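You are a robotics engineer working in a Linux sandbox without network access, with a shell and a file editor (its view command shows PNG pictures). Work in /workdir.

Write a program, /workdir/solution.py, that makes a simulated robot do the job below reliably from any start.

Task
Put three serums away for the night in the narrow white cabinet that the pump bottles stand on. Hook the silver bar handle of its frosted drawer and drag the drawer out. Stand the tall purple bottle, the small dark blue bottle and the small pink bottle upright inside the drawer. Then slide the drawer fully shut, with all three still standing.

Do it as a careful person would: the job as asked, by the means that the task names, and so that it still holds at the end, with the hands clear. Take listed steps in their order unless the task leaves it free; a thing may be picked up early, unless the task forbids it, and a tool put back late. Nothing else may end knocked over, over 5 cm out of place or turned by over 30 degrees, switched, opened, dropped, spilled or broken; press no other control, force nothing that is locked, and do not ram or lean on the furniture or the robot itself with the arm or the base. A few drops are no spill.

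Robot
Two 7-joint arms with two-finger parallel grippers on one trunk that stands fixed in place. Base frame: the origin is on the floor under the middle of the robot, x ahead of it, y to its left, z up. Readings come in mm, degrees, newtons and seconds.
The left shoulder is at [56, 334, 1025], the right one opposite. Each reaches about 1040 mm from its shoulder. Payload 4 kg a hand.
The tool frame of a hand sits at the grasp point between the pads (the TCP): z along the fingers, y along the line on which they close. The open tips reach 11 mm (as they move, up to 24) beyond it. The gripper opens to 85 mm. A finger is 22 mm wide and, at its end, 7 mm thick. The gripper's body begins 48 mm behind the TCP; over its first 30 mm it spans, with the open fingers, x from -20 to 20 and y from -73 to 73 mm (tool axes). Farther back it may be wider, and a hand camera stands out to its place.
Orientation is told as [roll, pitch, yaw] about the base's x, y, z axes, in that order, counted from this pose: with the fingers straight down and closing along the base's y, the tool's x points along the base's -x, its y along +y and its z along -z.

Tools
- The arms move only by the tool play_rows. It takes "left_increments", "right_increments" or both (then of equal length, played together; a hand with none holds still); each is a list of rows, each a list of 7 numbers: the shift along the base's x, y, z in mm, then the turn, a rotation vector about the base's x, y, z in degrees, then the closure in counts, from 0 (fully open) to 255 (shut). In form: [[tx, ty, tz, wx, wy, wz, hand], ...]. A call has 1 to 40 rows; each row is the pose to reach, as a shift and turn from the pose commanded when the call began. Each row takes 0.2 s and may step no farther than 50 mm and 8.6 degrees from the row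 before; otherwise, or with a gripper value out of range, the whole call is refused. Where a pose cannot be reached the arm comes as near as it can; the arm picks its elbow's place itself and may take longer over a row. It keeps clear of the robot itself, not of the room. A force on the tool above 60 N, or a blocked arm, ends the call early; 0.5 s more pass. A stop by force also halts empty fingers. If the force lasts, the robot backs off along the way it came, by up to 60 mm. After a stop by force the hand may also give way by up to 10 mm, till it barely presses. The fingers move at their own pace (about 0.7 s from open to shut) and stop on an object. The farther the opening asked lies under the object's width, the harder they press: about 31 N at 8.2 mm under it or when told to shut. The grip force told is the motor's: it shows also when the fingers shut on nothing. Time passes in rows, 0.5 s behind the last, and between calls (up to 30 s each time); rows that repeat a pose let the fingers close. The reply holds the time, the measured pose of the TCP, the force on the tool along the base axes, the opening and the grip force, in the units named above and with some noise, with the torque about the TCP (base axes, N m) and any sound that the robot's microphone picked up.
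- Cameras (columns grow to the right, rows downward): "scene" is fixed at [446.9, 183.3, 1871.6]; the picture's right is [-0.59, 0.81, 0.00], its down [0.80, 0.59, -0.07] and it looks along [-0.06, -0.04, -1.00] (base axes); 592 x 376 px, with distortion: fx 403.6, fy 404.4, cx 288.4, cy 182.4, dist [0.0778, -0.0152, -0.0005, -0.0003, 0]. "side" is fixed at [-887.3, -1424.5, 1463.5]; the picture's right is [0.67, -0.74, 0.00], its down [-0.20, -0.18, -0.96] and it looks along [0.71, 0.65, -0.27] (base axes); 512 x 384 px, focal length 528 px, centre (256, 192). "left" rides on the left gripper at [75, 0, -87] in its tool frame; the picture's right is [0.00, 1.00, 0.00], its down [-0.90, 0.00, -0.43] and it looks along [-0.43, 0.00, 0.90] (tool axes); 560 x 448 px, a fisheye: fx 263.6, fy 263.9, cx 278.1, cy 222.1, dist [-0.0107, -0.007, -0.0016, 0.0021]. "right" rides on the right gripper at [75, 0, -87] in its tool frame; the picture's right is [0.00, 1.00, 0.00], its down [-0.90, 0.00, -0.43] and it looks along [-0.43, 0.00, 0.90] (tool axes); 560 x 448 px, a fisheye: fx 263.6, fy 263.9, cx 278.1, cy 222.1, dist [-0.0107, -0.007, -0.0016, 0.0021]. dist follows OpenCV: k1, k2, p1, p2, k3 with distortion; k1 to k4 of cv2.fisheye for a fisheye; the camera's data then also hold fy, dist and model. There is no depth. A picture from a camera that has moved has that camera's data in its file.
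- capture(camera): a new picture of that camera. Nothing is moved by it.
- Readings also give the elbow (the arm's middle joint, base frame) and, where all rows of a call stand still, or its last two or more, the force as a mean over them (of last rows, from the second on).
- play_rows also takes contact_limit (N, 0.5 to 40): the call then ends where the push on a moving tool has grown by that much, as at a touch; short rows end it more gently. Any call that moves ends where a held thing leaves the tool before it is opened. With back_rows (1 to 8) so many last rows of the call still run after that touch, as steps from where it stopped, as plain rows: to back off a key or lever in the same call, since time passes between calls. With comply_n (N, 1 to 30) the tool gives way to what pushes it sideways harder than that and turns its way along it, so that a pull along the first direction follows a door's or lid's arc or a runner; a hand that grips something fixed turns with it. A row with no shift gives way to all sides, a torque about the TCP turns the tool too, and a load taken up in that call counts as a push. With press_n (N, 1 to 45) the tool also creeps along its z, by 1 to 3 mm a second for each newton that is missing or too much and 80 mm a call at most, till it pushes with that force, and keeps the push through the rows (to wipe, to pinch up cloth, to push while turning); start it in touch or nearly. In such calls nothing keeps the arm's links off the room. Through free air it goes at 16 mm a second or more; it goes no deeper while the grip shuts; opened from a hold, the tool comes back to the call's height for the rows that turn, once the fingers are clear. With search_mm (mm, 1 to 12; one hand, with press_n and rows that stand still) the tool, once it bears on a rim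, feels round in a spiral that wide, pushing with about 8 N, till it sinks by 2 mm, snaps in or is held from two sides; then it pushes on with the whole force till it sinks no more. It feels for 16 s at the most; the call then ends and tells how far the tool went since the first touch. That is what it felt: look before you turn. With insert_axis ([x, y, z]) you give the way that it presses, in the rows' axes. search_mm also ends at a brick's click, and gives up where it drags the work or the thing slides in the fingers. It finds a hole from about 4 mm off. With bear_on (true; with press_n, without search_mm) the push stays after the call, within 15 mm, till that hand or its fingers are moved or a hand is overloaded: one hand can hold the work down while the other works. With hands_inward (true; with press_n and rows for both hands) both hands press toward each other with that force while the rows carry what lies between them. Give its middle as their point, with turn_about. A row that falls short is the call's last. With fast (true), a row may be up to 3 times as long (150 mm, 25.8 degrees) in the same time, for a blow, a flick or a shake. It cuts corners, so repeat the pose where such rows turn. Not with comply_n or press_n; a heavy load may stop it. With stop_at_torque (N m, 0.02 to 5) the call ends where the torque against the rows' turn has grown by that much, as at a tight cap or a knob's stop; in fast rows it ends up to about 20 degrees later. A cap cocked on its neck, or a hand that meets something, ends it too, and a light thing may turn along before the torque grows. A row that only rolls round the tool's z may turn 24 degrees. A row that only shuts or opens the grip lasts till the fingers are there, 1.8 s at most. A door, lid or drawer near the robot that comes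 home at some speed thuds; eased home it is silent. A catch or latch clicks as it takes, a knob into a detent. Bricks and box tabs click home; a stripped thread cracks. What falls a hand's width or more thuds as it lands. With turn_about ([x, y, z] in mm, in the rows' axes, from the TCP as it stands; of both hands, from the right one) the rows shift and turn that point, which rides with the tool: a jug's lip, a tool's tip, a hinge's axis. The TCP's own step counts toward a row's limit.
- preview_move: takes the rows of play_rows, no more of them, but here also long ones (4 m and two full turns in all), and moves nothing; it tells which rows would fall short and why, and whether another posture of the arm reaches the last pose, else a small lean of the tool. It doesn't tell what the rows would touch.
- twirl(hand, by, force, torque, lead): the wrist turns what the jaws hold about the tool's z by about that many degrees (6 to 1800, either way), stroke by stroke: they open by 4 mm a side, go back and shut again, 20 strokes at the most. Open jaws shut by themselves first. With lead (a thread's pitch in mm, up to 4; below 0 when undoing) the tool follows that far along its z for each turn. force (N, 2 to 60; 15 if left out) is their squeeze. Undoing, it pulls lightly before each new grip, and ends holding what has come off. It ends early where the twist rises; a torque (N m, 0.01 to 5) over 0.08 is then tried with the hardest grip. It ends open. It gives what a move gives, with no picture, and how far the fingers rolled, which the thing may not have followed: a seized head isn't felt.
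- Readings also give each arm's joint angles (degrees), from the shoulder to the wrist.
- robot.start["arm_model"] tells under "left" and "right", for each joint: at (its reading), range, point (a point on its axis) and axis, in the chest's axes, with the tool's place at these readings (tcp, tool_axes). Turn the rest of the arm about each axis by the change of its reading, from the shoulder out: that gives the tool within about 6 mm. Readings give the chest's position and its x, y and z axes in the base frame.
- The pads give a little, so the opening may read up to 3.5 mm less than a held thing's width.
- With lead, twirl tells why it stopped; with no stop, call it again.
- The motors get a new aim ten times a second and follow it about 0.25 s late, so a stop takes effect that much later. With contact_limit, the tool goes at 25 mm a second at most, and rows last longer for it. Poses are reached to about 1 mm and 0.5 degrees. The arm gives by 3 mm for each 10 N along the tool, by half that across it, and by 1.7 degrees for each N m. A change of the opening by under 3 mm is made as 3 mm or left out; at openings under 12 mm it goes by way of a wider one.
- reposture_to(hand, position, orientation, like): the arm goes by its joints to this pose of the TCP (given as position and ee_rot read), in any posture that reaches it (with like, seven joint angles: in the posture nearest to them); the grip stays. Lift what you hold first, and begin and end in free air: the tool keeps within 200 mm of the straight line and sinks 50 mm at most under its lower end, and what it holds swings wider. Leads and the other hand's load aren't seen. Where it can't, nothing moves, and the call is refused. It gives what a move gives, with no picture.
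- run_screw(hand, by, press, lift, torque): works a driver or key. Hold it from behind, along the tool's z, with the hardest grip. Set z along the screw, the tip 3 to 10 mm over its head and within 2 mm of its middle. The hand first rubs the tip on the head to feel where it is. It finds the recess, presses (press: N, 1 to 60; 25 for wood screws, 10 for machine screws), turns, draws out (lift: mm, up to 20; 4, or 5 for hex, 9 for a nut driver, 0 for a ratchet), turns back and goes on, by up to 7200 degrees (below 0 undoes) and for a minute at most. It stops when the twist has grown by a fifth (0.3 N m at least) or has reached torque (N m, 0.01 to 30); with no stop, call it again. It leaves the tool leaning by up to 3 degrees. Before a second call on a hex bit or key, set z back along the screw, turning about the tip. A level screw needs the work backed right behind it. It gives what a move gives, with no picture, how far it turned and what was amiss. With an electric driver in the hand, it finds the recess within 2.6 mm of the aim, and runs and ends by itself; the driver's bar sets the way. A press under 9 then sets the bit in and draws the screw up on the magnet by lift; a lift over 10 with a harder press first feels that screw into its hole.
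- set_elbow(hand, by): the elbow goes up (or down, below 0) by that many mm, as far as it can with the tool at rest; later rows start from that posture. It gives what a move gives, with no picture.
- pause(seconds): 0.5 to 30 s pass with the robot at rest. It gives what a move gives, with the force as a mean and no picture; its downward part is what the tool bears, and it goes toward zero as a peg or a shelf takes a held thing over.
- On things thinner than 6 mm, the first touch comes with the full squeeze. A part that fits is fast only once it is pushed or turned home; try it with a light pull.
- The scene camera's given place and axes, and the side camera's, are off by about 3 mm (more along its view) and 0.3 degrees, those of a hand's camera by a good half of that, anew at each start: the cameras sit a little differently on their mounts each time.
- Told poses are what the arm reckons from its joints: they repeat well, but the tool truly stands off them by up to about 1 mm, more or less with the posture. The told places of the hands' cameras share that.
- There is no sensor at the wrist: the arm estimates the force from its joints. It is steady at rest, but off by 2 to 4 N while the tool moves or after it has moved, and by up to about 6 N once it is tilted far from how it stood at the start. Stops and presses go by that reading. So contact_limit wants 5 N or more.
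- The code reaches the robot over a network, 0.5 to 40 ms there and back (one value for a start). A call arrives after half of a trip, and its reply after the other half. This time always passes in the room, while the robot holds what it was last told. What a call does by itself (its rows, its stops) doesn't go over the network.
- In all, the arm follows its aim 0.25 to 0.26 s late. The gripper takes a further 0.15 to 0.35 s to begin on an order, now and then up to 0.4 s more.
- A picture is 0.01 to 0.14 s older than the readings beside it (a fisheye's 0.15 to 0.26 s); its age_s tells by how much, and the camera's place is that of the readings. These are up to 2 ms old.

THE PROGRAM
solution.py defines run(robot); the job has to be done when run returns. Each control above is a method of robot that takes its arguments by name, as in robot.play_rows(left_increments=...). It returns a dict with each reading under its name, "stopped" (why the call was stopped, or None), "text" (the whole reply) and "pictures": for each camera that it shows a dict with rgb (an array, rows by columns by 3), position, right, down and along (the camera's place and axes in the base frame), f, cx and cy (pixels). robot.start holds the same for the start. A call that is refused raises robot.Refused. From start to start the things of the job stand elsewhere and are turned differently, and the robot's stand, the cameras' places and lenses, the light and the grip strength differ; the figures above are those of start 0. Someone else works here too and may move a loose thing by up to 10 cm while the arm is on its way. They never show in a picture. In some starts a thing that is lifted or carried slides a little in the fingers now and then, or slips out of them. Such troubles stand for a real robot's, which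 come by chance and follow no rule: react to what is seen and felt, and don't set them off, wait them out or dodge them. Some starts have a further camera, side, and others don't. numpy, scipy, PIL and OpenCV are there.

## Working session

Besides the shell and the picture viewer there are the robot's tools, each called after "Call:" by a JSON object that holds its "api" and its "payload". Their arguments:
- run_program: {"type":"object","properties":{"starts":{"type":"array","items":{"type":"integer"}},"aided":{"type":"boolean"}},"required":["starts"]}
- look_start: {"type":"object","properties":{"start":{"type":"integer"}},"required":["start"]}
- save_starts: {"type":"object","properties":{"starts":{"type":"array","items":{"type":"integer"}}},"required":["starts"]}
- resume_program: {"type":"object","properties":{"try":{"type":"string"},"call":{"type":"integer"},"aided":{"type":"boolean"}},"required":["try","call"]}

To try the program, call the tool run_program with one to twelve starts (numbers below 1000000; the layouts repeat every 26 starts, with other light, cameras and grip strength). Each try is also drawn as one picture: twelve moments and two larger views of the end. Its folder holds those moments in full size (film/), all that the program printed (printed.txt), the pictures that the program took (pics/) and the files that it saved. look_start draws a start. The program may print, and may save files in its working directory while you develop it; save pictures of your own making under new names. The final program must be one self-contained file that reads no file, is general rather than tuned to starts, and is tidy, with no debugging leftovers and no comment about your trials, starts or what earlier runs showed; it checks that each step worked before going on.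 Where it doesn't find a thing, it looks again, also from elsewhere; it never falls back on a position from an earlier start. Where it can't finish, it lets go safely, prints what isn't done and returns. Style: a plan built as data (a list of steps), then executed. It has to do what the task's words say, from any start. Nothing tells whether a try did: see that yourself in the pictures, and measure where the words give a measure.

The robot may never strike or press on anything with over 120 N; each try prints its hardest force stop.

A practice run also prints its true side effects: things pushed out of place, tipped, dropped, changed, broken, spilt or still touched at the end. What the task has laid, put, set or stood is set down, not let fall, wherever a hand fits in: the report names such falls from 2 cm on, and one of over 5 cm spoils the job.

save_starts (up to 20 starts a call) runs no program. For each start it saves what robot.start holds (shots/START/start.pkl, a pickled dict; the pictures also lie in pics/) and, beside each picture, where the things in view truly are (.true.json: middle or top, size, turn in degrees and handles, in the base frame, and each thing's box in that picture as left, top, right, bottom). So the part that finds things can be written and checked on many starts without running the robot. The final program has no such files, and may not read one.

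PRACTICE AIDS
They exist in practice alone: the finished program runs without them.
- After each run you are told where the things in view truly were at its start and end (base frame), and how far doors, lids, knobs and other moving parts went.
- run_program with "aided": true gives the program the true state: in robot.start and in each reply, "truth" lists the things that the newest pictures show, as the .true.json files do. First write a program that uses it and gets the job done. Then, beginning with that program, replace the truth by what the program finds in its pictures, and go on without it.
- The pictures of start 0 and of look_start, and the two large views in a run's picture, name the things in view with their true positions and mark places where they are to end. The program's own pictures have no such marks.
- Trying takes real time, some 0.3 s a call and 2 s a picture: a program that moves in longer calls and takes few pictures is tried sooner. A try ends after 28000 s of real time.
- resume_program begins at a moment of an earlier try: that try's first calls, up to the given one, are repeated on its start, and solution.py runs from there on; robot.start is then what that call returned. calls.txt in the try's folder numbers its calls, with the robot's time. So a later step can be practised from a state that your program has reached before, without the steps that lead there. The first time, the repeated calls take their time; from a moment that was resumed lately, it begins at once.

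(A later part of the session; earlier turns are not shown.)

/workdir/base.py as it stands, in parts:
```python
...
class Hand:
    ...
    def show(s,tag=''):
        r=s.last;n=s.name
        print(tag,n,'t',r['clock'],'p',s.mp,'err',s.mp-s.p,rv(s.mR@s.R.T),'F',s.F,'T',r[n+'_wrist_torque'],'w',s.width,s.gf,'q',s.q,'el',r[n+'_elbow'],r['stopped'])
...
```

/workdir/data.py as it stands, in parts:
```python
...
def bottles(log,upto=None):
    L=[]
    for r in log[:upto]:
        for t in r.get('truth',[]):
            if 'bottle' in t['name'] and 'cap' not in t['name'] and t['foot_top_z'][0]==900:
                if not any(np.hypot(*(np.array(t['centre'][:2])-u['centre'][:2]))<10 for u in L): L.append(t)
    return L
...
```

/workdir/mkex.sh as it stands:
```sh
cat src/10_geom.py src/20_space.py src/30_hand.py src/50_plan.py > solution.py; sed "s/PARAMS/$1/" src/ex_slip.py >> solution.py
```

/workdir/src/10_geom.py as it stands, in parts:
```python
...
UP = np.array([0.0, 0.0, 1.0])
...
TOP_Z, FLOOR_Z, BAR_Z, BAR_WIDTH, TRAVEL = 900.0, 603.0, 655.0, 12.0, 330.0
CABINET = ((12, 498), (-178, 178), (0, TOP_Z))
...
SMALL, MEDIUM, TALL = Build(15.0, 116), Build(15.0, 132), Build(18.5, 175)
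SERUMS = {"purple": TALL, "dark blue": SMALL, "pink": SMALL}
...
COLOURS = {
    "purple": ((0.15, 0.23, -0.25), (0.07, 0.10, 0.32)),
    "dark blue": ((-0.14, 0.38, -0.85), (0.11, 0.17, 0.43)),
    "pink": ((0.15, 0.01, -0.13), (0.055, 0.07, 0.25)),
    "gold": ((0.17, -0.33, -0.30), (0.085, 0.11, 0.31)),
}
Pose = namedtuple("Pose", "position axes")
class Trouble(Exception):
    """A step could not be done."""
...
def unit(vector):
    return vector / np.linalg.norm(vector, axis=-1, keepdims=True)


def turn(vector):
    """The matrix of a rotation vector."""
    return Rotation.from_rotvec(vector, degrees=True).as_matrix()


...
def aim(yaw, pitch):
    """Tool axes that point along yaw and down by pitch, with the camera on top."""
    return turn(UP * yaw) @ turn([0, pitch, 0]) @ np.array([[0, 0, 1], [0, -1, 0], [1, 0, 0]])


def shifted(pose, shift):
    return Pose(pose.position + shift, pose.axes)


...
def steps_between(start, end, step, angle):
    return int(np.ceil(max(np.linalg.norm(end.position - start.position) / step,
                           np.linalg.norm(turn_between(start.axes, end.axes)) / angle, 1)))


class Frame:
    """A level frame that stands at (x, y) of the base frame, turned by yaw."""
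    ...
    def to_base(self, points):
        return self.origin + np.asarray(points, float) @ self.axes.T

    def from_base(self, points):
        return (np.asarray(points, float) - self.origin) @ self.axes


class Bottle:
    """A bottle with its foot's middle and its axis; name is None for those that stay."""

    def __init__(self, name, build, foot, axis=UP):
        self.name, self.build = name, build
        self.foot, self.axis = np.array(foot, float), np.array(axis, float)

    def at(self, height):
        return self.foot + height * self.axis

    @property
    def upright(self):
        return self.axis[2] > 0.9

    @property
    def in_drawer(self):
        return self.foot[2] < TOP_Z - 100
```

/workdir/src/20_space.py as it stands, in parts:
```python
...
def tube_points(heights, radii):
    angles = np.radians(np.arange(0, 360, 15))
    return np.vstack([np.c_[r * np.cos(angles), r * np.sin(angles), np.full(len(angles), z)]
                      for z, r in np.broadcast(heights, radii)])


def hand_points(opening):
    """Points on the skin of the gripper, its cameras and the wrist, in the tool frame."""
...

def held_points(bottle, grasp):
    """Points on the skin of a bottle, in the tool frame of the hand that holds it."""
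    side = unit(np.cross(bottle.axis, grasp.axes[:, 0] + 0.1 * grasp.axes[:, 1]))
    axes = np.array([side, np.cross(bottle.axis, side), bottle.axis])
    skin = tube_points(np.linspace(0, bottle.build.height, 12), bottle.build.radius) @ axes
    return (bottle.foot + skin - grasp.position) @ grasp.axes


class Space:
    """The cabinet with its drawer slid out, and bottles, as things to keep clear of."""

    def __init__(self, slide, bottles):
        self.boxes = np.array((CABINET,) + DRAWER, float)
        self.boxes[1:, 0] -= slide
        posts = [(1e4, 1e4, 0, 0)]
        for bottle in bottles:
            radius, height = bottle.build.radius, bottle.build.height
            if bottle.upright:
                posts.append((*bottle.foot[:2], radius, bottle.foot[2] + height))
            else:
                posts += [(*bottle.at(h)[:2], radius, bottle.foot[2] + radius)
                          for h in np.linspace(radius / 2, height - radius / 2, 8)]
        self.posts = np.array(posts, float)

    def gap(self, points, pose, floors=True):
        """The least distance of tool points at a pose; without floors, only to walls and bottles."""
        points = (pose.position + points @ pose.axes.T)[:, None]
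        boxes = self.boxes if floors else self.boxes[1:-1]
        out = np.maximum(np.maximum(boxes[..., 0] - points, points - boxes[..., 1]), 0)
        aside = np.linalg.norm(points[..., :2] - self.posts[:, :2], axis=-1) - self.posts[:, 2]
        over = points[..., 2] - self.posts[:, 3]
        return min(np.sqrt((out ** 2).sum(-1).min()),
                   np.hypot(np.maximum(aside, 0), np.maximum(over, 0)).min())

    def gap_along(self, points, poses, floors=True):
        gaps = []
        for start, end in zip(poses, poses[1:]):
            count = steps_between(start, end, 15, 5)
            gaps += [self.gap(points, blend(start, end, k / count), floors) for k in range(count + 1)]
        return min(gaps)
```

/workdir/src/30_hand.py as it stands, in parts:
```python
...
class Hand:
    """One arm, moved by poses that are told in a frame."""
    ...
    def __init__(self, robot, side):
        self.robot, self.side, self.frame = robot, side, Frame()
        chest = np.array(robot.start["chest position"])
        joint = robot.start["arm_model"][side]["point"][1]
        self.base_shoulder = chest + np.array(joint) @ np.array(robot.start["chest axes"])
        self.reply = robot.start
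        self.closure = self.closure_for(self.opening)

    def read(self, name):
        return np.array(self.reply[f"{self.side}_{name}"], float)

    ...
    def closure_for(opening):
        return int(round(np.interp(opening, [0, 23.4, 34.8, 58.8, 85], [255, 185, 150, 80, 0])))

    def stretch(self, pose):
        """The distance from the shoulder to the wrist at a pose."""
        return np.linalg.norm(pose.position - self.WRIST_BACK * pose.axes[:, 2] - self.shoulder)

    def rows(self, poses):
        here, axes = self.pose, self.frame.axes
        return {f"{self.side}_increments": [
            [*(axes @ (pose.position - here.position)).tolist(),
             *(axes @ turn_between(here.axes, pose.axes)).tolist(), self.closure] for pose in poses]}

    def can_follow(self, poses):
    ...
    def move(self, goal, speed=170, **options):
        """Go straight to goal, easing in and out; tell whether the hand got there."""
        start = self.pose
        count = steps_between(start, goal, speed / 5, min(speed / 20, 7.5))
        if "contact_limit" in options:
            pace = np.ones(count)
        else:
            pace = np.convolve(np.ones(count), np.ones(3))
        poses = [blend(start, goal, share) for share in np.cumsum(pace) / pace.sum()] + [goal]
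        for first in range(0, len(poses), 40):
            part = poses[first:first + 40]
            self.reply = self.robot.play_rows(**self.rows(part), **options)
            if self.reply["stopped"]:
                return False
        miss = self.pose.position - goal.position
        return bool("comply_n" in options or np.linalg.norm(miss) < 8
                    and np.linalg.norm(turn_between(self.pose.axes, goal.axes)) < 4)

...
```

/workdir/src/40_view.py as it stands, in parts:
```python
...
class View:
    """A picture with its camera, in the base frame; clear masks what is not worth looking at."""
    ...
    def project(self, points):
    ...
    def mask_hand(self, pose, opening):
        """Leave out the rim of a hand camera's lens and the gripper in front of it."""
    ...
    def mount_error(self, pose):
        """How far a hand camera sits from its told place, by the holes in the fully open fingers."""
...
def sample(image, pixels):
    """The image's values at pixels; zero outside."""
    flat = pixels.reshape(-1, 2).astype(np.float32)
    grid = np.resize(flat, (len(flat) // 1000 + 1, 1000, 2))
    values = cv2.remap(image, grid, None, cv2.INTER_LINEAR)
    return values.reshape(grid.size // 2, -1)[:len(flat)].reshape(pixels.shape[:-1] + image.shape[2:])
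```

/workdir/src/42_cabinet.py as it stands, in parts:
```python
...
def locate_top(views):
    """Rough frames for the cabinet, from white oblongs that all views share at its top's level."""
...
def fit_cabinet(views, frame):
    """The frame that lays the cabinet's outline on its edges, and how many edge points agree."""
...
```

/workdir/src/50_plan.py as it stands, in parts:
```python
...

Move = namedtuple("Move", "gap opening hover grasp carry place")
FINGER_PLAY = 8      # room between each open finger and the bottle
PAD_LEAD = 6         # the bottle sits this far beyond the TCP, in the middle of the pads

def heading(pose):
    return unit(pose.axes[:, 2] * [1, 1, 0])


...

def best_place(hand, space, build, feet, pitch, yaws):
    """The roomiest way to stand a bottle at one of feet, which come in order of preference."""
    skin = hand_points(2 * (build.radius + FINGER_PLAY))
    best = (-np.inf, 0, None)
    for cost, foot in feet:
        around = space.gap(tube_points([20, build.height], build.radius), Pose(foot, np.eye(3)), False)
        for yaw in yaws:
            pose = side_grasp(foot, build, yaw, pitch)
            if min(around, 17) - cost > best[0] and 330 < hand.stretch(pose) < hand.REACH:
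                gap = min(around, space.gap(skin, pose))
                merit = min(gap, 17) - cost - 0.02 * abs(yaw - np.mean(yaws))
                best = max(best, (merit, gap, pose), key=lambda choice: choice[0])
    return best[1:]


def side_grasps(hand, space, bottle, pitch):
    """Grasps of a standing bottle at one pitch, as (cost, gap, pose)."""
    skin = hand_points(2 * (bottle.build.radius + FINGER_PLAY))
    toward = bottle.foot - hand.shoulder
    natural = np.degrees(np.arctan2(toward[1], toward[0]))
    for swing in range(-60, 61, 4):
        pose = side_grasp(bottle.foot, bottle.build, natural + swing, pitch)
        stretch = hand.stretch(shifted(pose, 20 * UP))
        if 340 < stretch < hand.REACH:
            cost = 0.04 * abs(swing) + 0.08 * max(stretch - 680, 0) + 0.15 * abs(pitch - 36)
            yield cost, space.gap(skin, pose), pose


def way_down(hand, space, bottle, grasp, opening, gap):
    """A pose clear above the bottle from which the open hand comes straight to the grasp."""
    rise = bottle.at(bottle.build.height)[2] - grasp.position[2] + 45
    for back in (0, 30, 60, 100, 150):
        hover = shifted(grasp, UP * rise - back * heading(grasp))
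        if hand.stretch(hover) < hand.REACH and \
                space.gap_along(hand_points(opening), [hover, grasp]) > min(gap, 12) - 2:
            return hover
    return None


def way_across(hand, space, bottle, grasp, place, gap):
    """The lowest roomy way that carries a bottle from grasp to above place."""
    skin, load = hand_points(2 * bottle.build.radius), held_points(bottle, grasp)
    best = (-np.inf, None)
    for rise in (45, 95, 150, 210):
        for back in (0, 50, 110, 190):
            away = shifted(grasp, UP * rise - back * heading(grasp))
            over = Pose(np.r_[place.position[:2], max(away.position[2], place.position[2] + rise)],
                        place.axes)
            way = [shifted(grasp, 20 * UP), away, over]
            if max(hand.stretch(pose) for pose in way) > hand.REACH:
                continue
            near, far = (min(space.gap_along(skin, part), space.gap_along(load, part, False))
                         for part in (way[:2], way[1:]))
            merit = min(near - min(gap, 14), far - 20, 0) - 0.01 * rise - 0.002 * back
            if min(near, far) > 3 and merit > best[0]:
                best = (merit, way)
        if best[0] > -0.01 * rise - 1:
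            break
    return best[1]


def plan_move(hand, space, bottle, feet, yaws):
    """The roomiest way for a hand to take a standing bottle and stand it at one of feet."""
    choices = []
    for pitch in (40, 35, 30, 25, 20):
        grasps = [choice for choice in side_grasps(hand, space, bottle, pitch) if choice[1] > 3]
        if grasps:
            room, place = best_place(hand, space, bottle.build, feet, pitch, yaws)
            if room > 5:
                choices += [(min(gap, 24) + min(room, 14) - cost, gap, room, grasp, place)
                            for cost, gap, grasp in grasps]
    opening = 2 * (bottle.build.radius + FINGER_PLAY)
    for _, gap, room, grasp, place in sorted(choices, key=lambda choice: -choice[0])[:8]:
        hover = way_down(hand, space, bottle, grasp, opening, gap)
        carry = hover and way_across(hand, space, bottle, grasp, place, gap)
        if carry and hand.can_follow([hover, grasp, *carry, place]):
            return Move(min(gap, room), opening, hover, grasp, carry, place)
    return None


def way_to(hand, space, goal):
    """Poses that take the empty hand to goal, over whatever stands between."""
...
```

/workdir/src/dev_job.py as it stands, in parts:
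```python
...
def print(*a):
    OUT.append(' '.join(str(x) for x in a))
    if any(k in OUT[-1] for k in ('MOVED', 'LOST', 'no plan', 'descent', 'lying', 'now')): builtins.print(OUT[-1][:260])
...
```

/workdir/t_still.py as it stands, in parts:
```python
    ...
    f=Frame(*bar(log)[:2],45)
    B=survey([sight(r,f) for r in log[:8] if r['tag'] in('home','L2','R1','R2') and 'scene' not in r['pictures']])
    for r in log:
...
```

```bash
cd /workdir; python - <<'E'
s=open('src/30_hand.py').read()
a=s.index("    @property\n    def pose");b=s.index("    @property\n    def opening")
s=s[:a]+'''    @property
    def base_pose(self):
        spin = Rotation.from_euler("xyz", self.read("ee_rot"), degrees=True).as_matrix()
        return Pose(self.read("position"), spin @ self.FINGERS_DOWN)

    @property
    def pose(self):
        position, axes = self.base_pose
        return Pose(self.frame.from_base(position), self.frame.axes.T @ axes)

'''+s[b:]
a=s.index("    @property\n    def force");b=s.index("    @property\n    def shoulder")
s=s[:a]+s[b:]
s=s.replace("self.reply = robot.start\n","self.reply, self.mount_error = robot.start, None\n")
a=s.index("        miss = self.pose.position - goal.position");
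s=s[:a]+'''        return True

    def go(self, *poses, speed=170):
        """Move through free air from pose to pose."""
        for pose in poses:
            for _ in range(2):
                if not self.move(pose, speed):
                    raise Trouble(f"the {self.side} hand was {self.reply['stopped']}")
                if steps_between(self.pose, pose, 2.5, 2) == 1:
                    break
            if steps_between(self.pose, pose, 8, 4) > 1:
                raise Trouble(f"the {self.side} hand did not get to its place")

    def grip(self, opening):
        self.closure = self.closure_for(opening)
        self.reply = self.robot.play_rows(**self.rows([self.pose] * 3))

    def unwind(self, pose):
        """Swing through free air to a pose of the base frame, in an easy posture."""
        angles = Rotation.from_matrix(pose.axes @ self.FINGERS_DOWN).as_euler("xyz", degrees=True)
        self.reply = self.robot.reposture_to(hand=self.side, position=pose.position.tolist(),
                                             orientation=angles.tolist(), like=self.EASY_POSTURE)
        if steps_between(self.base_pose, pose, 15, 5) > 1:
            raise Trouble(f"the {self.side} arm did not get to its rest")

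    def look(self):
        """A picture by the hand's camera; the first one has to be taken with the fingers fully open."""
        self.reply = self.robot.pause(seconds=0.5)
        view = View(self.robot.capture(camera=self.side)["pictures"][self.side])
        if self.mount_error is None:
            self.mount_error = view.mount_error(self.base_pose)
        view.position += self.base_pose.axes @ self.mount_error
        view.mask_hand(self.base_pose, self.opening)
        return view
'''
s=s.replace('tell whether the hand got there."""','tell whether nothing stopped the hand."""')
open('src/30_hand.py','w').write(s)

s=open('src/10_geom.py').read()
s=s.replace('''def shifted(pose''','''def pose_at(x, y, z, yaw, pitch):
    return Pose(np.array([x, y, z], float), aim(yaw, pitch))


def shifted(pose''')
a=s.index("class Bottle:")
s=s[:a]+'''class Bottle:
    """A standing bottle with its foot's middle; name is None for those that are to stay."""

    def __init__(self, name, build, foot):
        self.name, self.build, self.foot = name, build, np.array(foot, float)

    @property
    def in_drawer(self):
        return self.foot[2] < TOP_Z - 100
'''
open('src/10_geom.py','w').write(s)

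s=open('src/20_space.py').read()
a=s.index("def held_points");b=s.index("class Space")
s=s[:a]+'''def held_points(bottle, grasp):
    """Points on the skin of a bottle, with room for it to sag, in the frame of the tool that holds it."""
    skin = tube_points(np.linspace(-20, bottle.build.height, 14), bottle.build.radius)
    return (bottle.foot + skin - grasp.position) @ grasp.axes


'''+s[b:]
a=s.index("        posts = [(1e4");b=s.index("    def gap(self")
s=s[:a]+'''        self.posts = np.array([(*bottle.foot[:2], bottle.build.radius, bottle.foot[2] + bottle.build.height)
                               for bottle in bottles] + [(1e4, 1e4, 0, 0)])

'''+s[b:]
open('src/20_space.py','w').write(s)

s=open('src/50_plan.py').read()
s=s.replace('Move = namedtuple("Move", "gap opening hover grasp carry place")','Move = namedtuple("Move", "gap opening look hover grasp carry place")')
s=s.replace("PAD_LEAD = 6 ","LIFT = 50            # a bottle first rises straight by this much\nPAD_LEAD = 6 ")
s=s.replace('''def best_place''','''def held_foot(pose, build):
    """The foot of a bottle that a side grasp holds as it was taken."""
    return pose.position + PAD_LEAD * pose.axes[:, 2] - UP * (build.shoulder + 1)


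def best_place''')
s=s.replace("shifted(pose, 20 * UP)","shifted(pose, LIFT * UP)").replace("shifted(grasp, 20 * UP)","shifted(grasp, LIFT * UP)").replace("for rise in (45, 95, 150, 210)","for rise in (LIFT + 10, 110, 165, 230)")
a=s.index("def way_down");b=s.index("def way_across")
s=s[:a]+'''def way_down(hand, space, bottle, grasp, opening, gap):
    """A pose to look from and a pose clear above the bottle, from which the open hand comes to the grasp."""
    skin = hand_points(opening)
    rise = bottle.foot[2] + bottle.build.height - grasp.position[2] + 45
    for back in (0, 30, 60, 100, 150):
        hover = shifted(grasp, UP * rise - back * heading(grasp))
        if hand.stretch(hover) < hand.REACH and space.gap_along(skin, [hover, grasp]) > min(gap, 12) - 2:
            looks = [shifted(grasp, UP * (rise + up) - max(back + 20, 80) * heading(grasp)) for up in (10, 45, 80)]
            return max(looks, key=lambda look: min(space.gap_along(skin, [look, hover]), 20)), hover
    return None


'''+s[b:]
s=s.replace('''        hover = way_down(hand, space, bottle, grasp, opening, gap)
        carry = hover and way_across(hand, space, bottle, grasp, place, gap)
        if carry and hand.can_follow([hover, grasp, *carry, place]):
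            return Move(min(gap, room), opening, hover, grasp, carry, place)''','''        down = way_down(hand, space, bottle, grasp, opening, gap)
        carry = down and way_across(hand, space, bottle, grasp, place, gap)
        if carry and hand.can_follow([*down, grasp, *carry, place]):
            return Move(min(gap, room), opening, *down, grasp, carry, place)''')
open('src/50_plan.py','w').write(s)
E
cat > src/44_bottles.py <<'E'


# ---------------------------------------------------------------- finding bottles

def grid_of(xs, ys, zs):
    return np.stack(np.meshgrid(xs, ys, zs), -1).reshape(-1, 3).astype(float)


def arc(radius, span=60, count=5):
    angles = np.radians(np.linspace(-span, span, count))
    return np.c_[radius * np.cos(angles), radius * np.sin(angles)]


def flanks(distance):
    return [(0, -distance), (0, distance)]


TOP_GRID = grid_of(np.arange(24, 488, 3), np.arange(-168, 169, 3), [TOP_Z])
NEARBY = grid_of(np.arange(-10, 10.1, 0.8), np.arange(-10, 10.1, 0.8), [0])
THERE = 0.75         # the least fit of a bottle that stands where it is looked for


class Sight:
    """A view in the cabinet's frame, with maps of how well each pixel fits each colour."""

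    def __init__(self, view, frame, white_points=TOP_GRID[::7]):
        self.view, self.frame, self.eye = view, frame, frame.from_base(view.position)
        level = np.log(ndimage.gaussian_filter(view.rgb, (0.5, 0.5, 0)) / self.white(white_points) + 0.08)
        tone = np.stack([level[..., 0] - level[..., 1], level[..., 2] - level[..., 1], level.mean(-1)], -1)
        maps = {name: np.exp(-0.5 * (((tone - mean) / spread) ** 2).sum(-1))
                for name, (mean, spread) in COLOURS.items()}
        maps["black"] = np.clip((-1.0 - tone[..., 2]) / 0.6, 0, 1) * np.exp(-8 * tone[..., 0] ** 2)
        self.maps = {name: (fit * view.clear).astype(np.float32) for name, fit in maps.items()}
        self.light = ndimage.gaussian_filter(np.log(view.rgb[..., 0] + 6), 0.7)

    def white(self, points):
        """The colour in which a white surface shows, of which some points may be covered."""
        pixels = self.view.project(self.frame.to_base(points))
        colours = sample(self.view.rgb, pixels)[sample(self.view.clear, pixels) > 0.99]
        if len(colours) < 50:
            colours = self.view.rgb[self.view.clear > 0]
        return np.median(colours[colours.min(1) >= np.percentile(colours.min(1), 55)], 0) + 1

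    def spots(self, feet, heights, rim):
        """Pixels of points round bottles' axes; rim holds their steps toward the camera and aside."""
        aside = unit(np.cross(UP, self.eye - feet))
        basis = np.stack([np.cross(aside, UP), aside, np.broadcast_to(UP, aside.shape)], -2)
        steps = np.array([(*step, height) for height in heights for step in rim])
        return self.view.project(self.frame.to_base(feet[..., None, :] + steps @ basis))

    def share(self, colour, feet, heights, rim):
        return sample(self.maps[colour], self.spots(feet, heights, rim)).mean(-1)

    def head_fit(self, build, feet):
        """How well a gold collar with a black pump on it shows for bottles at feet."""
        r = build.radius
        collar = self.share("gold", feet, [build.neck - 10, build.neck - 3], arc(r))
        spill = (self.share("gold", feet, [build.neck - 7], flanks(r + 4))
                 + self.share("gold", feet, [build.shoulder - 3], arc(r, 30, 3))) / 2
        pump = self.share("black", feet, [build.neck + 4, build.pump - 9, build.pump - 1], flanks(0.35 * r))
        return np.sqrt(np.maximum(collar - spill, 0) * pump)

    def rim_fit(self, build, feet):
        """How well the dark rims of the cap's and the pump's tops show for bottles at feet."""
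        distance = np.linalg.norm(feet.mean(0) + build.height * UP - self.eye)
        step = max(0.5, 1.4 * distance / self.view.focal[0])
        fits = []
        for height, radius in ((build.height, build.radius - 0.7), (build.pump, 0.535 * build.radius)):
            inside, outside = (sample(self.light, self.spots(feet, [height], -arc(r, 110, 25)))
                               for r in (radius - step, radius + step))
            fits.append(np.clip(4 * (outside - inside), -1, 1).mean(-1))
        return 0.55 * fits[0] + 0.45 * fits[1]

    def body_fit(self, name, feet):
        """How well the colour of a serum shows for bottles at feet; a label may hide most of it."""
        build = SERUMS[name]
        heights = np.linspace(8, build.shoulder - 5, 7)
        return (self.share(name, feet, heights, arc(build.radius))
                - self.share(name, feet, heights, flanks(build.radius + 4)))

    def find(self, bottle):
        """The place close to its known one where a bottle fits best, and that fit."""
        feet = bottle.foot + NEARBY
        fits = self.head_fit(bottle.build, feet) + self.rim_fit(bottle.build, feet)
        if bottle.name:
            fits += self.body_fit(bottle.name, feet)
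        return np.average(feet, 0, np.maximum(fits - fits.max() + 0.15, 0)), fits.max()

    def sag(self, build, foot):
        """How far a held bottle hangs below foot; zero where that does not show clearly."""
        toward = unit((self.eye - foot) * [1, 1, 0])
        steps = grid_of(np.arange(-6, 6.1, 0.5), np.arange(-1, 1.1, 0.5), np.arange(-8, 56, 1.5))
        fits = self.rim_fit(build, foot + steps @ np.array([toward, np.cross(UP, toward), -UP]))
        return steps[fits.argmax(), 2] if fits.max() > 0.62 else 0.0

    def shows(self, build, feet, others=()):
        """Whether the heads of bottles at feet are in view: neither behind the hand nor behind others."""
        spots = self.spots(feet, [build.shoulder, build.height], flanks(build.radius))
        shown = sample(self.view.clear, spots).min(-1) > 0.99
        for other in others:
            shown &= ~self.hides(other, feet + UP * (build.neck - 7))
        return shown

    def hides(self, bottle, points):
        """Whether a bottle stands in the lines of sight to points, or has its collar behind them."""
        lines = points - self.eye
        share = (lines[..., :2] @ (bottle.foot - self.eye)[:2]) / (lines[..., :2] ** 2).sum(-1)
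        nearest = self.eye + share[..., None] * lines - bottle.foot
        reach = bottle.build.radius * np.abs(lines[..., 2]) / np.linalg.norm(lines[..., :2], axis=-1) + 3
        before = (share < 1) & (nearest[..., 2] < bottle.build.height + reach)
        on_collar = np.abs(nearest[..., 2] - bottle.build.neck + 7) < 12 + reach
        return (np.linalg.norm(nearest[..., :2], axis=-1) < bottle.build.radius + 5) & (before | on_collar)


def has_left(bottle, sights, bottles):
    """Whether the known place of a bottle is in plain view, and the bottle is not there."""
    others = [other for other in bottles if other is not bottle]
    fits = [sight.find(bottle)[1] for sight in sights if sight.shows(bottle.build, bottle.foot, others)]
    return bool(fits) and np.mean(fits) < THERE


def survey(sights, known):
    """The bottles that stand on the cabinet besides the known ones."""
    builds = (SMALL, MEDIUM, TALL)
    fits = np.array([[sight.head_fit(build, TOP_GRID) for sight in sights] for build in builds])
    shown = np.array([[sight.shows(build, TOP_GRID) for sight in sights] for build in builds])
    found, fresh = [], known
    while True:
        for bottle in fresh:
            for build, mask in zip(builds, shown):
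                mask &= np.linalg.norm(TOP_GRID - bottle.foot, axis=-1) > build.radius + bottle.build.radius - 3
                mask &= ~np.array([sight.hides(bottle, TOP_GRID + UP * (build.neck - 7)) for sight in sights])
        votes = (fits * shown).sum(1) - 0.5 * (fits * shown).max(1) - 0.25 * (shown & (fits < 0.1)).sum(1)
        kind, cell = np.unravel_index(votes.argmax(), votes.shape)
        if votes[kind, cell] < 0.5:
            return found
        fresh = [Bottle(None, builds[kind], TOP_GRID[cell])]
        found += fresh


def name_serum(name, sights, bottles):
    """Give a serum's name to the nameless bottle that clearly shows its colour."""
    fitting = [bottle for bottle in bottles if not bottle.name and bottle.build.radius == SERUMS[name].radius]
    hues = [np.mean(sorted(sight.body_fit(name, bottle.foot) for sight in sights)[-2:]) for bottle in fitting]
    second, best = sorted(hues + [0, 0.03])[-2:]
    if best > 2.5 * max(second, 0.03):
        bottle = fitting[int(np.argmax(hues))]
        bottle.name, bottle.build = name, SERUMS[name]
E
cat > src/60_job.py <<'E'


# ---------------------------------------------------------------- the job

# Rests of the hands, in the base frame, and further turns of them in which to look for the cabinet.
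RESTS = {"left": pose_at(580, 380, 1200, -20, 25), "right": pose_at(600, -270, 1200, 25, 25)}
GLANCES = (0, 20, -20)
# Poses from which the top is surveyed: at first by both hands, later by the left one alone.
FIRST_TOUR = {"left": [pose_at(50, 150, 1190, -65, 35)],
              "right": [pose_at(-90, 70, 1140, -15, 18), pose_at(-100, -130, 1130, 10, 15)]}
LEFT_TOUR = [pose_at(120, 210, 1190, -85, 32), pose_at(20, 170, 1190, -60, 35),
             pose_at(-60, 100, 1140, -38, 25), pose_at(-90, 0, 1130, -20, 25)]
# The right hand's way down in front of the drawer, and its axes with one finger behind the bar.
WAY_TO_BAR = [pose_at(-170, -60, 1050, 0, 20), pose_at(-130, 0, 750, 0, 20)]
HOOK_AXES, HOOK_OPENING = aim(0, 50) @ turn([0, 0, 90]), 23.4
SQUEEZE = 8.5        # the jaws are asked this far under a bottle's width
PLACING_YAWS = range(-122, -57, 8)


class Job:
    """The steps of the job, and what is known about the cabinet and the bottles."""

    def __init__(self, robot):
        self.robot = robot
        self.left, self.right = Hand(robot, "left"), Hand(robot, "right")
        self.frame, self.views, self.bottles = Frame(), [], []
        self.slide = 0.0         # how far the drawer is out
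        self.hooked = None       # the right hand's pose on the bar of the shut drawer
        self.held = None         # the bottle in the left hand

    def space(self, without=None):
        return Space(self.slide, [bottle for bottle in self.bottles if bottle is not without])

    def on_top(self):
        return [bottle for bottle in self.bottles if not bottle.in_drawer]

    def unseen(self):
        return [name for name in SERUMS if all(bottle.name != name for bottle in self.bottles)]

    def travel(self, hand, goal):
        way = way_to(hand, self.space(), goal)
        if way:
            hand.go(*way)
        return bool(way)

    def rest_left(self):
        """Take the empty left hand to its rest, in a posture that has room for every move."""
        hand, rest = self.left, RESTS["left"]
        goal = Pose(self.frame.from_base(rest.position), self.frame.axes.T @ rest.axes)
        if not self.travel(hand, goal):
            hand.go(Pose(np.r_[hand.pose.position[:2], goal.position[2]], hand.pose.axes))
        hand.unwind(rest)

    # ------------------------------------------------------------ looking round

    def find_cabinet(self):
        hands = (self.left, self.right)
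        for hand in hands:
            x, y, _ = hand.pose.position
            hand.closure = 0
            hand.go(Pose(np.array([x, np.copysign(max(abs(y), 250), y), 1250]), hand.pose.axes))
        for glance in GLANCES:
            for hand in hands:
                hand.unwind(Pose(RESTS[hand.side].position, turn(UP * glance) @ RESTS[hand.side].axes))
            self.views = [hand.look() for hand in hands]
            views = self.views + [View(self.robot.capture(camera="scene")["pictures"]["scene"])]
            frame, agreeing = max((fit_cabinet(views, frame) for frame in locate_top(views)), key=lambda fit: fit[1])
            if agreeing > 150:
                self.frame = self.left.frame = self.right.frame = frame
                return
        raise Trouble("the cabinet is not in sight")

    def find_bottles(self):
        for hand in (self.left, self.right):
            for pose in FIRST_TOUR[hand.side]:
                hand.go(pose)
                self.views.append(hand.look())
        frame, agreeing = fit_cabinet(self.views, self.frame)
        if agreeing < 200:
            raise Trouble("what was taken for the cabinet does not have its outline")
        self.frame = self.left.frame = self.right.frame = frame
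        self.update_bottles(self.views)
        self.right.go(WAY_TO_BAR[0])
        if self.unseen():
            self.look_again(self.views)
        self.rest_left()
        if len(self.unseen()) > 1:
            raise Trouble(f"not in sight: {', '.join(self.unseen())}")

    def update_bottles(self, views):
        sights = [Sight(view, self.frame) for view in views]
        gone = [bottle for bottle in self.on_top() if has_left(bottle, sights, self.on_top())]
        self.bottles = [bottle for bottle in self.bottles if bottle not in gone]
        self.bottles += survey(sights, self.on_top())
        for name in self.unseen():
            name_serum(name, sights, self.on_top())

    def look_again(self, views=()):
        """Survey the top anew with the left hand."""
        self.rest_left()
        self.left.grip(85)
        views = [*views, self.left.look()]
        for pose in LEFT_TOUR:
            if self.travel(self.left, pose):
                views.append(self.left.look())
        self.update_bottles(views)

    # ------------------------------------------------------------ the drawer

    def hook_bar(self):
        hand = self.right
        for _ in range(3):
            hand.go(WAY_TO_BAR[1])
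            frame, _ = fit_cabinet(self.views + [hand.look()], self.frame)
            bar = Pose(self.frame.from_base(frame.to_base(UP * BAR_Z)), HOOK_AXES)
            far, near, goal = (shifted(bar, -back * HOOK_AXES[:, 2]) for back in (130, 60, 10))
            hand.closure = hand.closure_for(HOOK_OPENING)
            hand.go(far, near)
            hand.move(goal, 25, contact_limit=8)
            if np.linalg.norm(hand.pose.position - goal.position) < 8:
                hand.grip(0)
                if self.bar_is_held():
                    self.hooked = hand.pose
                    return
                hand.grip(HOOK_OPENING)
            hand.go(near, far, speed=80)
            self.views = self.views[2:]
        raise Trouble("the fingers did not get round the bar")

    def bar_is_held(self):
        return abs(self.right.opening - BAR_WIDTH) < 3

    def drag_to(self, slide, speed, **options):
        """Slide the drawer by its bar, and note how far out it then is."""
        self.right.move(shifted(self.right.pose, [self.slide - slide, 0, 0]), speed, **options)
        self.slide = self.hooked.position[0] - self.right.pose.position[0]
        if not self.bar_is_held():
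            raise Trouble("the bar has left the fingers")

    def open_drawer(self):
        for _ in range(3):
            self.drag_to(TRAVEL - 10, 90, comply_n=8)
            if self.slide > TRAVEL - 20:
                return
        raise Trouble(f"the drawer came out by only {self.slide:.0f} mm")

    def shut_drawer(self):
        self.drag_to(12, 60, comply_n=8)
        for push in (15, 28, 40):
            self.drag_to(-8, 12, contact_limit=push)
            if self.slide < 1.5:
                return
        raise Trouble(f"the drawer stays open by {self.slide:.0f} mm")

    def unhook_bar(self):
        hand, self.hooked = self.right, None
        hand.grip(HOOK_OPENING)
        hand.go(shifted(hand.pose, -70 * HOOK_AXES[:, 2]), speed=60)

    # ------------------------------------------------------------ the bottles

    def stow_serum(self):
        """Stand one more serum in the drawer; whatever goes amiss leads to a new look and a new try."""
        for _ in range(6):
            bottle, move = self.choose()
            if move is None:
                self.look_again()
                self.rest_left()
                bottle, move = self.choose()
            if move is None:
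                raise Trouble("no serum is in sight that stands where the fingers have room")
            move = self.approach(bottle, move)
            if move and self.take(bottle, move) and self.carry(bottle, move):
                self.check_drawer()
                self.rest_left()
                return
            self.rest_left()
        raise Trouble("no serum stayed in the fingers")

    def choose(self):
        """The first serum that can be moved with room to spare, or else the one with most room."""
        stowed = len(self.bottles) - len(self.on_top())
        feet = sorted(((4 * abs(index - stowed) + 0.1 * np.linalg.norm(step), [x - self.slide, y, FLOOR_Z] + step)
                       for index, (x, y) in enumerate(SLOTS) for step in grid_of([0, -10, 10], [0, -10, 10], [0])),
                      key=lambda foot: foot[0])
        best = (None, None)
        for bottle in [bottle for name in SERUMS for bottle in self.on_top() if bottle.name == name]:
            move = plan_move(self.left, self.space(bottle), bottle, feet, PLACING_YAWS)
            if move and (best[1] is None or move.gap > best[1].gap):
                best = (bottle, move)
                if move.gap >= 8:
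                    break
        return best

    def approach(self, bottle, move):
        """Bring the open fingers round the bottle, led by the camera; give the move as it then is."""
        hand = self.left
        hand.closure = hand.closure_for(move.opening)
        if not self.travel(hand, move.look):
            raise Trouble(f"there is no clear way to the {bottle.name} bottle")
        for stage in ("look", "hover"):
            if stage == "hover":
                hand.go(move.hover)
            if not self.sight_neighbours(bottle):
                self.look_again()
                return None
            step = bottle.foot - held_foot(move.grasp, bottle.build)
            move = move._replace(hover=shifted(move.hover, step), grasp=shifted(move.grasp, step),
                                 carry=[shifted(pose, step) for pose in move.carry[:-1]] + move.carry[-1:])
        if self.space(bottle).gap_along(hand_points(move.opening), [move.hover, move.grasp]) < 1.5:
            return None
        hand.go(move.hover)
        if hand.move(move.grasp, 25, contact_limit=7):
            foot, fit = Sight(hand.look(), self.frame).find(bottle)
            if fit > 0.6 and np.linalg.norm(foot - bottle.foot) < 7:
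                return move
        hand.go(move.hover, speed=60)
        self.look_again()
        return None

    def sight_neighbours(self, target):
        """Correct the places of the target and of the bottles near it; tell whether all are still there."""
        sight = Sight(self.left.look(), self.frame)
        for bottle in self.on_top():
            others = [other for other in self.on_top() if other is not bottle]
            if bottle is target or (np.linalg.norm(bottle.foot - target.foot) < 130
                                    and sight.shows(bottle.build, bottle.foot, others)):
                foot, fit = sight.find(bottle)
                if fit < THERE:
                    return False
                if fit > 1.0:
                    bottle.foot = foot
        return True

    def holds(self, bottle):
        return abs(self.left.opening - 2 * bottle.build.radius + 1) < 3.5

    def take(self, bottle, move):
        """Grip and lift the bottle; if it does not hang well, stand it back."""
        hand = self.left
        hand.grip(2 * bottle.build.radius - SQUEEZE)
        if self.holds(bottle):
            self.held = bottle
            if hand.move(move.carry[0], 80) and self.holds(bottle):
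                sag = Sight(hand.look(), self.frame).sag(bottle.build, held_foot(hand.pose, bottle.build))
                if sag < 12 and self.holds(bottle):
                    return True
                if self.holds(bottle):
                    self.set_down(move.grasp)
                    hand.go(shifted(move.hover, sag * UP), speed=80)
                    return False
        self.recover()
        return False

    def carry(self, bottle, move):
        """Take the lifted bottle over to the drawer and stand it there."""
        hand = self.left
        for pose in (*move.carry[1:], shifted(move.place, 80 * UP)):
            if not (hand.move(pose, 110) and self.holds(bottle)):
                self.recover()
                return False
        self.set_down(move.place)
        hand.go(shifted(hand.pose, 110 * UP), speed=80)
        return True

    def set_down(self, pose):
        """Lower the held bottle toward pose till it bears on what is under it, and let it go."""
        hand, bottle, height = self.left, self.held, np.inf
        for _ in range(6):
            if hand.move(shifted(pose, -12 * UP), 20, contact_limit=6):
                break
            level = hand.pose.position[2] - pose.position[2]
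            if level < 4 or height - level < 2 or not self.holds(bottle):
                break
            height = level
        bottle.foot = np.r_[held_foot(hand.pose, bottle.build)[:2], held_foot(pose, bottle.build)[2]]
        hand.grip(2 * (bottle.build.radius + FINGER_PLAY))
        self.held = None

    def recover(self):
        """After a miss or a slip, draw the hand up and see where the bottles are now."""
        hand = self.left
        if self.held and self.holds(self.held):
            raise Trouble(f"the left hand was {hand.reply['stopped']}")
        self.held = None
        hand.grip(hand.opening + SQUEEZE + 2 * FINGER_PLAY)
        hand.go(Pose(np.r_[hand.pose.position[:2], max(hand.pose.position[2], TOP_Z + 200)], hand.pose.axes),
                speed=80)
        self.look_again()

    def check_drawer(self):
        """See that every bottle that was stood in the drawer still stands."""
        hand = self.left
        floor = grid_of(np.arange(70, 200, 4) - self.slide, np.arange(-120, 40, 4), [FLOOR_Z])
        doubtful = [bottle for bottle in self.bottles if bottle.in_drawer]
        hand.go(Pose(np.r_[hand.pose.position[:2], 860], hand.pose.axes))
        for x, y, z, yaw, pitch in ((135, 90, 800, -90, 16), (135, 110, 860, -90, 28), (150, 30, 880, -100, 35)):
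            pose = pose_at(x - self.slide, y, z, yaw, pitch)
            if self.space().gap_along(hand_points(60), [hand.pose, pose]) > 8 and hand.can_follow([pose]):
                hand.closure = hand.closure_for(60)
                hand.go(pose)
                sight = Sight(hand.look(), self.frame, floor)
                doubtful = [bottle for bottle in doubtful if sight.find(bottle)[1] < THERE]
                if not doubtful and not DEV_ALL:
                    return
        if doubtful:
            raise Trouble(f"the {doubtful[0].name} bottle is not seen standing in the drawer")

    def let_go(self):
        """After trouble: stand a held bottle down, if there is a surface under it, and free the bar."""
        if self.held and self.holds(self.held):
            bottle, (position, axes) = self.held, self.left.pose
            foot = held_foot(self.left.pose, bottle.build)
            level = TOP_Z if foot[0] > CABINET[0][0] else FLOOR_Z
            self.set_down(Pose(position + UP * (level - foot[2]), axes))
            self.left.go(shifted(self.left.pose, 110 * UP), speed=80)
        if self.hooked:
            self.unhook_bar()


DEV_ALL = False
PLAN = [
    ("find the cabinet", Job.find_cabinet),
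    ("find the bottles on it", Job.find_bottles),
    ("hook the drawer's bar", Job.hook_bar),
    ("drag the drawer out", Job.open_drawer),
    ("stand the first serum in the drawer", Job.stow_serum),
    ("stand the second serum in the drawer", Job.stow_serum),
    ("stand the third serum in the drawer", Job.stow_serum),
    ("slide the drawer shut", Job.shut_drawer),
    ("take the hand off the bar", Job.unhook_bar),
]


def run(robot):
    job = Job(robot)
    for index, (_, step) in enumerate(PLAN):
        try:
            step(job)
        except (Trouble, robot.Refused) as trouble:
            print(f"Stopped: {trouble}. Not done: {'; '.join(words for words, _ in PLAN[index:])}.")
            try:
                job.let_go()
            except (Trouble, robot.Refused) as second:
                print(f"The hands could not be drawn back: {second}.")
            return
    print("The three serums stand in the drawer, and it is shut.")
E
cat > src/dev_wrap.py <<'E'


# ================= development wrapper (not part of the final program)
import pickle, time, traceback
np.set_printoptions(precision=1, suppress=True, linewidth=200)
DEV_ALL = True
LOG, OUT, CTX = [], [], ['']
def note(*a):
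    OUT.append(' '.join(str(x) for x in a))
def trace(cls, name, show=None, loud=False):
    f = getattr(cls, name)
    def g(self, *a, **k):
        t = time.process_time(); CTX.append(name + ''.join(' ' + str(x.name) for x in a if isinstance(x, Bottle)))
        try: r = f(self, *a, **k)
        finally: c = CTX.pop()
        m = show(self, a, r) if show else ''
        if m is not None:
            note(c, m, '[%.1fs]' % (time.process_time() - t))
            if loud: print(OUT[-1][:200])
        return r
    setattr(cls, name, g)
_look = Hand.look
def look(self):
    v = _look(self)
    LOG.append(dict(LAST[0], tag=CTX[-1], base=tuple(self.base_pose), opening=self.opening, q=self.read('joint angles'), frame=self.frame.place, mount=self.mount_error))
    return v
Hand.look = look
LAST = [None]
class Proxy:
    def __init__(self, r): self.r = r
    def __getattr__(self, n):
        f = getattr(self.r, n)
        if n == 'capture':
            def g(**k):
                LAST[0] = f(**k); return LAST[0]
            return g
        if n in ('play_rows', 'reposture_to'):
            def g(**k):
                r = f(**k)
                if r['stopped']: note('   stop', CTX[-1], r['stopped'][:110])
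                if 'sound' in r['text'].lower(): note('   sound', CTX[-1], [l for l in r['text'].split('\n') if 'sound' in l.lower()][0][:150])
                return r
            return g
        return f
def mv(j, a, r):
    b, m = r
    if m is None: return 'NONE'
    z = m.grasp.axes[:, 2]
    return f"{b.name} {b.foot} gap {m.gap:.0f} yaw {np.degrees(np.arctan2(z[1], z[0])):.0f} pitch {-np.degrees(np.arcsin(z[2])):.0f} away {m.carry[1].position - m.grasp.position} place {m.place.position + [j.slide, 0, 0]}"
q = lambda j: j.left.read('joint angles').round().astype(int).tolist()
trace(Job, 'choose', mv)
trace(Job, 'approach', lambda j, a, r: f"{bool(r)} {a[0].foot} q{q(j)}")
trace(Job, 'take', lambda j, a, r: f"{r} w{j.left.opening}")
trace(Job, 'carry', lambda j, a, r: f"{r} q{q(j)}")
trace(Job, 'set_down', lambda j, a, r: f"{j.left.pose.position - a[0].position}")
trace(Job, 'check_drawer', lambda j, a, r: f"q{q(j)}")
trace(Job, 'sight_neighbours', lambda j, a, r: r)
trace(Job, 'look_again', None, True)
trace(Job, 'recover', None, True)
trace(Job, 'update_bottles', lambda j, a, r: f"{len(a[0])} views {len(j.bottles)} bottles unseen {j.unseen()} frame {j.frame.place}")
trace(Job, 'drag_to', lambda j, a, r: f"{j.slide:.1f} w{j.right.opening}")
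trace(Sight, 'sag', lambda j, a, r: r)
trace(Sight, 'find', lambda s, a, r: f"   {r[0] - a[0].foot} {r[1]:.2f}" if a[0].name and (a[0].in_drawer or a[0].name in CTX[-1]) or r[1] < THERE else None)
_run = run
def run(robot):
    LOG.append(dict(robot.start, tag='start'))
    try: _run(Proxy(robot))
    except Exception: note(traceback.format_exc()); print(traceback.format_exc()[-600:])
    finally:
        pickle.dump(LOG, open('log.pkl', 'wb')); open('out.txt', 'w').write('\n'.join(OUT) + '\n')
E
cat > build.sh <<'E'
cat src/[0-9]*.py > solution.py
if [ "$1" = dev ]; then cat src/dev_wrap.py $2 >> solution.py; fi
python -c "import ast;ast.parse(open('solution.py').read())"; wc -l solution.py
E
sh build.sh dev; python -m pyflakes solution.py 2>&1 | head
```

```text
1118 solution.py
python3.13: No module named pyflakes
```

Call:
{"api": "run_program", "payload": {"starts": [26,42], "aided": true}}

```text
start 26: the program ran to its end; ended at 256 s after 149 calls; force stops 0; side effects: none; picture: runs/017_start26/film.png
truly, at the start (base frame, mm): serum cabinet drawer middle [829.0, 172.0, 647.0], slid to 0.0 (shut 0.0, open 330.0); serum bottle middle [661.0, 151.0, 982.0], turned 42.0 degrees; serum bottle middle [706.0, 114.0, 955.0], turned -135.0 degrees; serum bottle middle [868.0, -8.0, 958.0], turned -64.0 degrees; serum bottle cap middle [661.0, 151.0, 1051.0], turned 42.0 degrees; serum bottle cap middle [706.0, 114.0, 1000.0], turned -135.0 degrees; serum bottle cap middle [742.0, 288.0, 1016.0], turned -53.0 degrees; serum bottle middle [745.0, 209.0, 959.0], turned -55.0 degrees; serum bottle middle [742.0, 288.0, 963.0], turned -53.0 degrees; serum bottle middle [804.0, 237.0, 965.0], turned -57.0 degrees
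truly, at the end (base frame, mm): serum cabinet drawer middle [829.0, 172.0, 647.0], slid to -0.0 (shut 0.0, open 330.0); serum bottle middle [820.0, 46.0, 685.0], turned 12.0 degrees; serum cabinet drawer inside top [860.0, 202.0, 603.0], turned -45.0 degrees; serum bottle middle [847.0, 114.0, 658.0], turned -145.0 degrees; serum bottle middle [777.0, 92.0, 661.0], turned -111.0 degrees; serum bottle cap middle [820.0, 46.0, 754.0], turned 11.0 degrees; serum bottle cap middle [847.0, 114.0, 703.0], turned -145.0 degrees; serum bottle cap middle [742.0, 288.0, 1016.0], turned -53.0 degrees; cleanser bottle cap middle [829.0, 361.0, 1053.0], turned -41.0 degrees; serum bottle middle [742.0, 288.0, 963.0], turned -53.0 degrees; hydra serum box middle [852.0, 237.0, 693.0], turned -48.0 degrees; calm serum box middle [895.0, 195.0, 693.0], turned -43.0 degrees; firming serum box middle [809.0, 279.0, 693.0], turned -42.0 degrees; daily toner box middle [936.0, 151.0, 693.0], turned -46.0 degrees; serum bottle cap middle [866.0, 405.0, 1048.0], turned -50.0 degrees; serum bottle middle [745.0, 209.0, 959.0], turned -55.0 degrees
truly, parts that move: serum cabinet drawer slides from 0 (shut) to 330 (open) mm: 0 at the start, 0 to 319.9 on the way, -0 at the end; backrest release lever turns from 0 (shut) to 25 (open) degrees: -0 at the start, -0 to -0 on the way, -0 at the end
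The three serums stand in the drawer, and it is shut.

start 42: the program ran to its end; ended at 248 s after 148 calls; force stops 0; side effects: none; picture: runs/017_start42/film.png
truly, at the start (base frame, mm): serum cabinet drawer middle [935.0, 207.0, 647.0], slid to 0.0 (shut 0.0, open 330.0); serum bottle middle [883.0, 70.0, 982.0], turned 151.0 degrees; serum bottle middle [877.0, 142.0, 955.0], turned -135.0 degrees; serum bottle middle [952.0, 26.0, 958.0], turned 163.0 degrees
truly, at the end (base frame, mm): serum cabinet drawer middle [935.0, 207.0, 647.0], slid to 0.0 (shut 0.0, open 330.0); serum bottle middle [924.0, 84.0, 685.0], turned 72.0 degrees; serum cabinet drawer inside top [966.0, 238.0, 603.0], turned -45.0 degrees; serum bottle middle [951.0, 151.0, 658.0], turned -151.0 degrees; serum bottle middle [882.0, 129.0, 661.0], turned 113.0 degrees; serum bottle cap middle [924.0, 84.0, 754.0], turned 72.0 degrees; serum bottle cap middle [951.0, 151.0, 703.0], turned -151.0 degrees; hydra serum box middle [958.0, 273.0, 693.0], turned -47.0 degrees; calm serum box middle [1001.0, 230.0, 693.0], turned -43.0 degrees; firming serum box middle [915.0, 314.0, 693.0], turned -42.0 degrees; daily toner box middle [1042.0, 187.0, 693.0], turned -46.0 degrees; serum bottle middle [916.0, 236.0, 959.0], turned -55.0 degrees; serum bottle cap middle [912.0, 316.0, 1016.0], turned -53.0 degrees; hydra serum box middle [1017.0, 332.0, 693.0], turned -47.0 degrees; serum bottle middle [1004.0, 218.0, 966.0], turned -41.0 degrees; calm serum box middle [1060.0, 290.0, 693.0], turned -48.0 degrees
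truly, parts that move: serum cabinet drawer slides from 0 (shut) to 330 (open) mm: 0 at the start, 0 to 318.8 on the way, 0 at the end; backrest release lever turns from 0 (shut) to 25 (open) degrees: -0 at the start, -0 to -0 on the way, -0 at the end
The three serums stand in the drawer, and it is shut.
```

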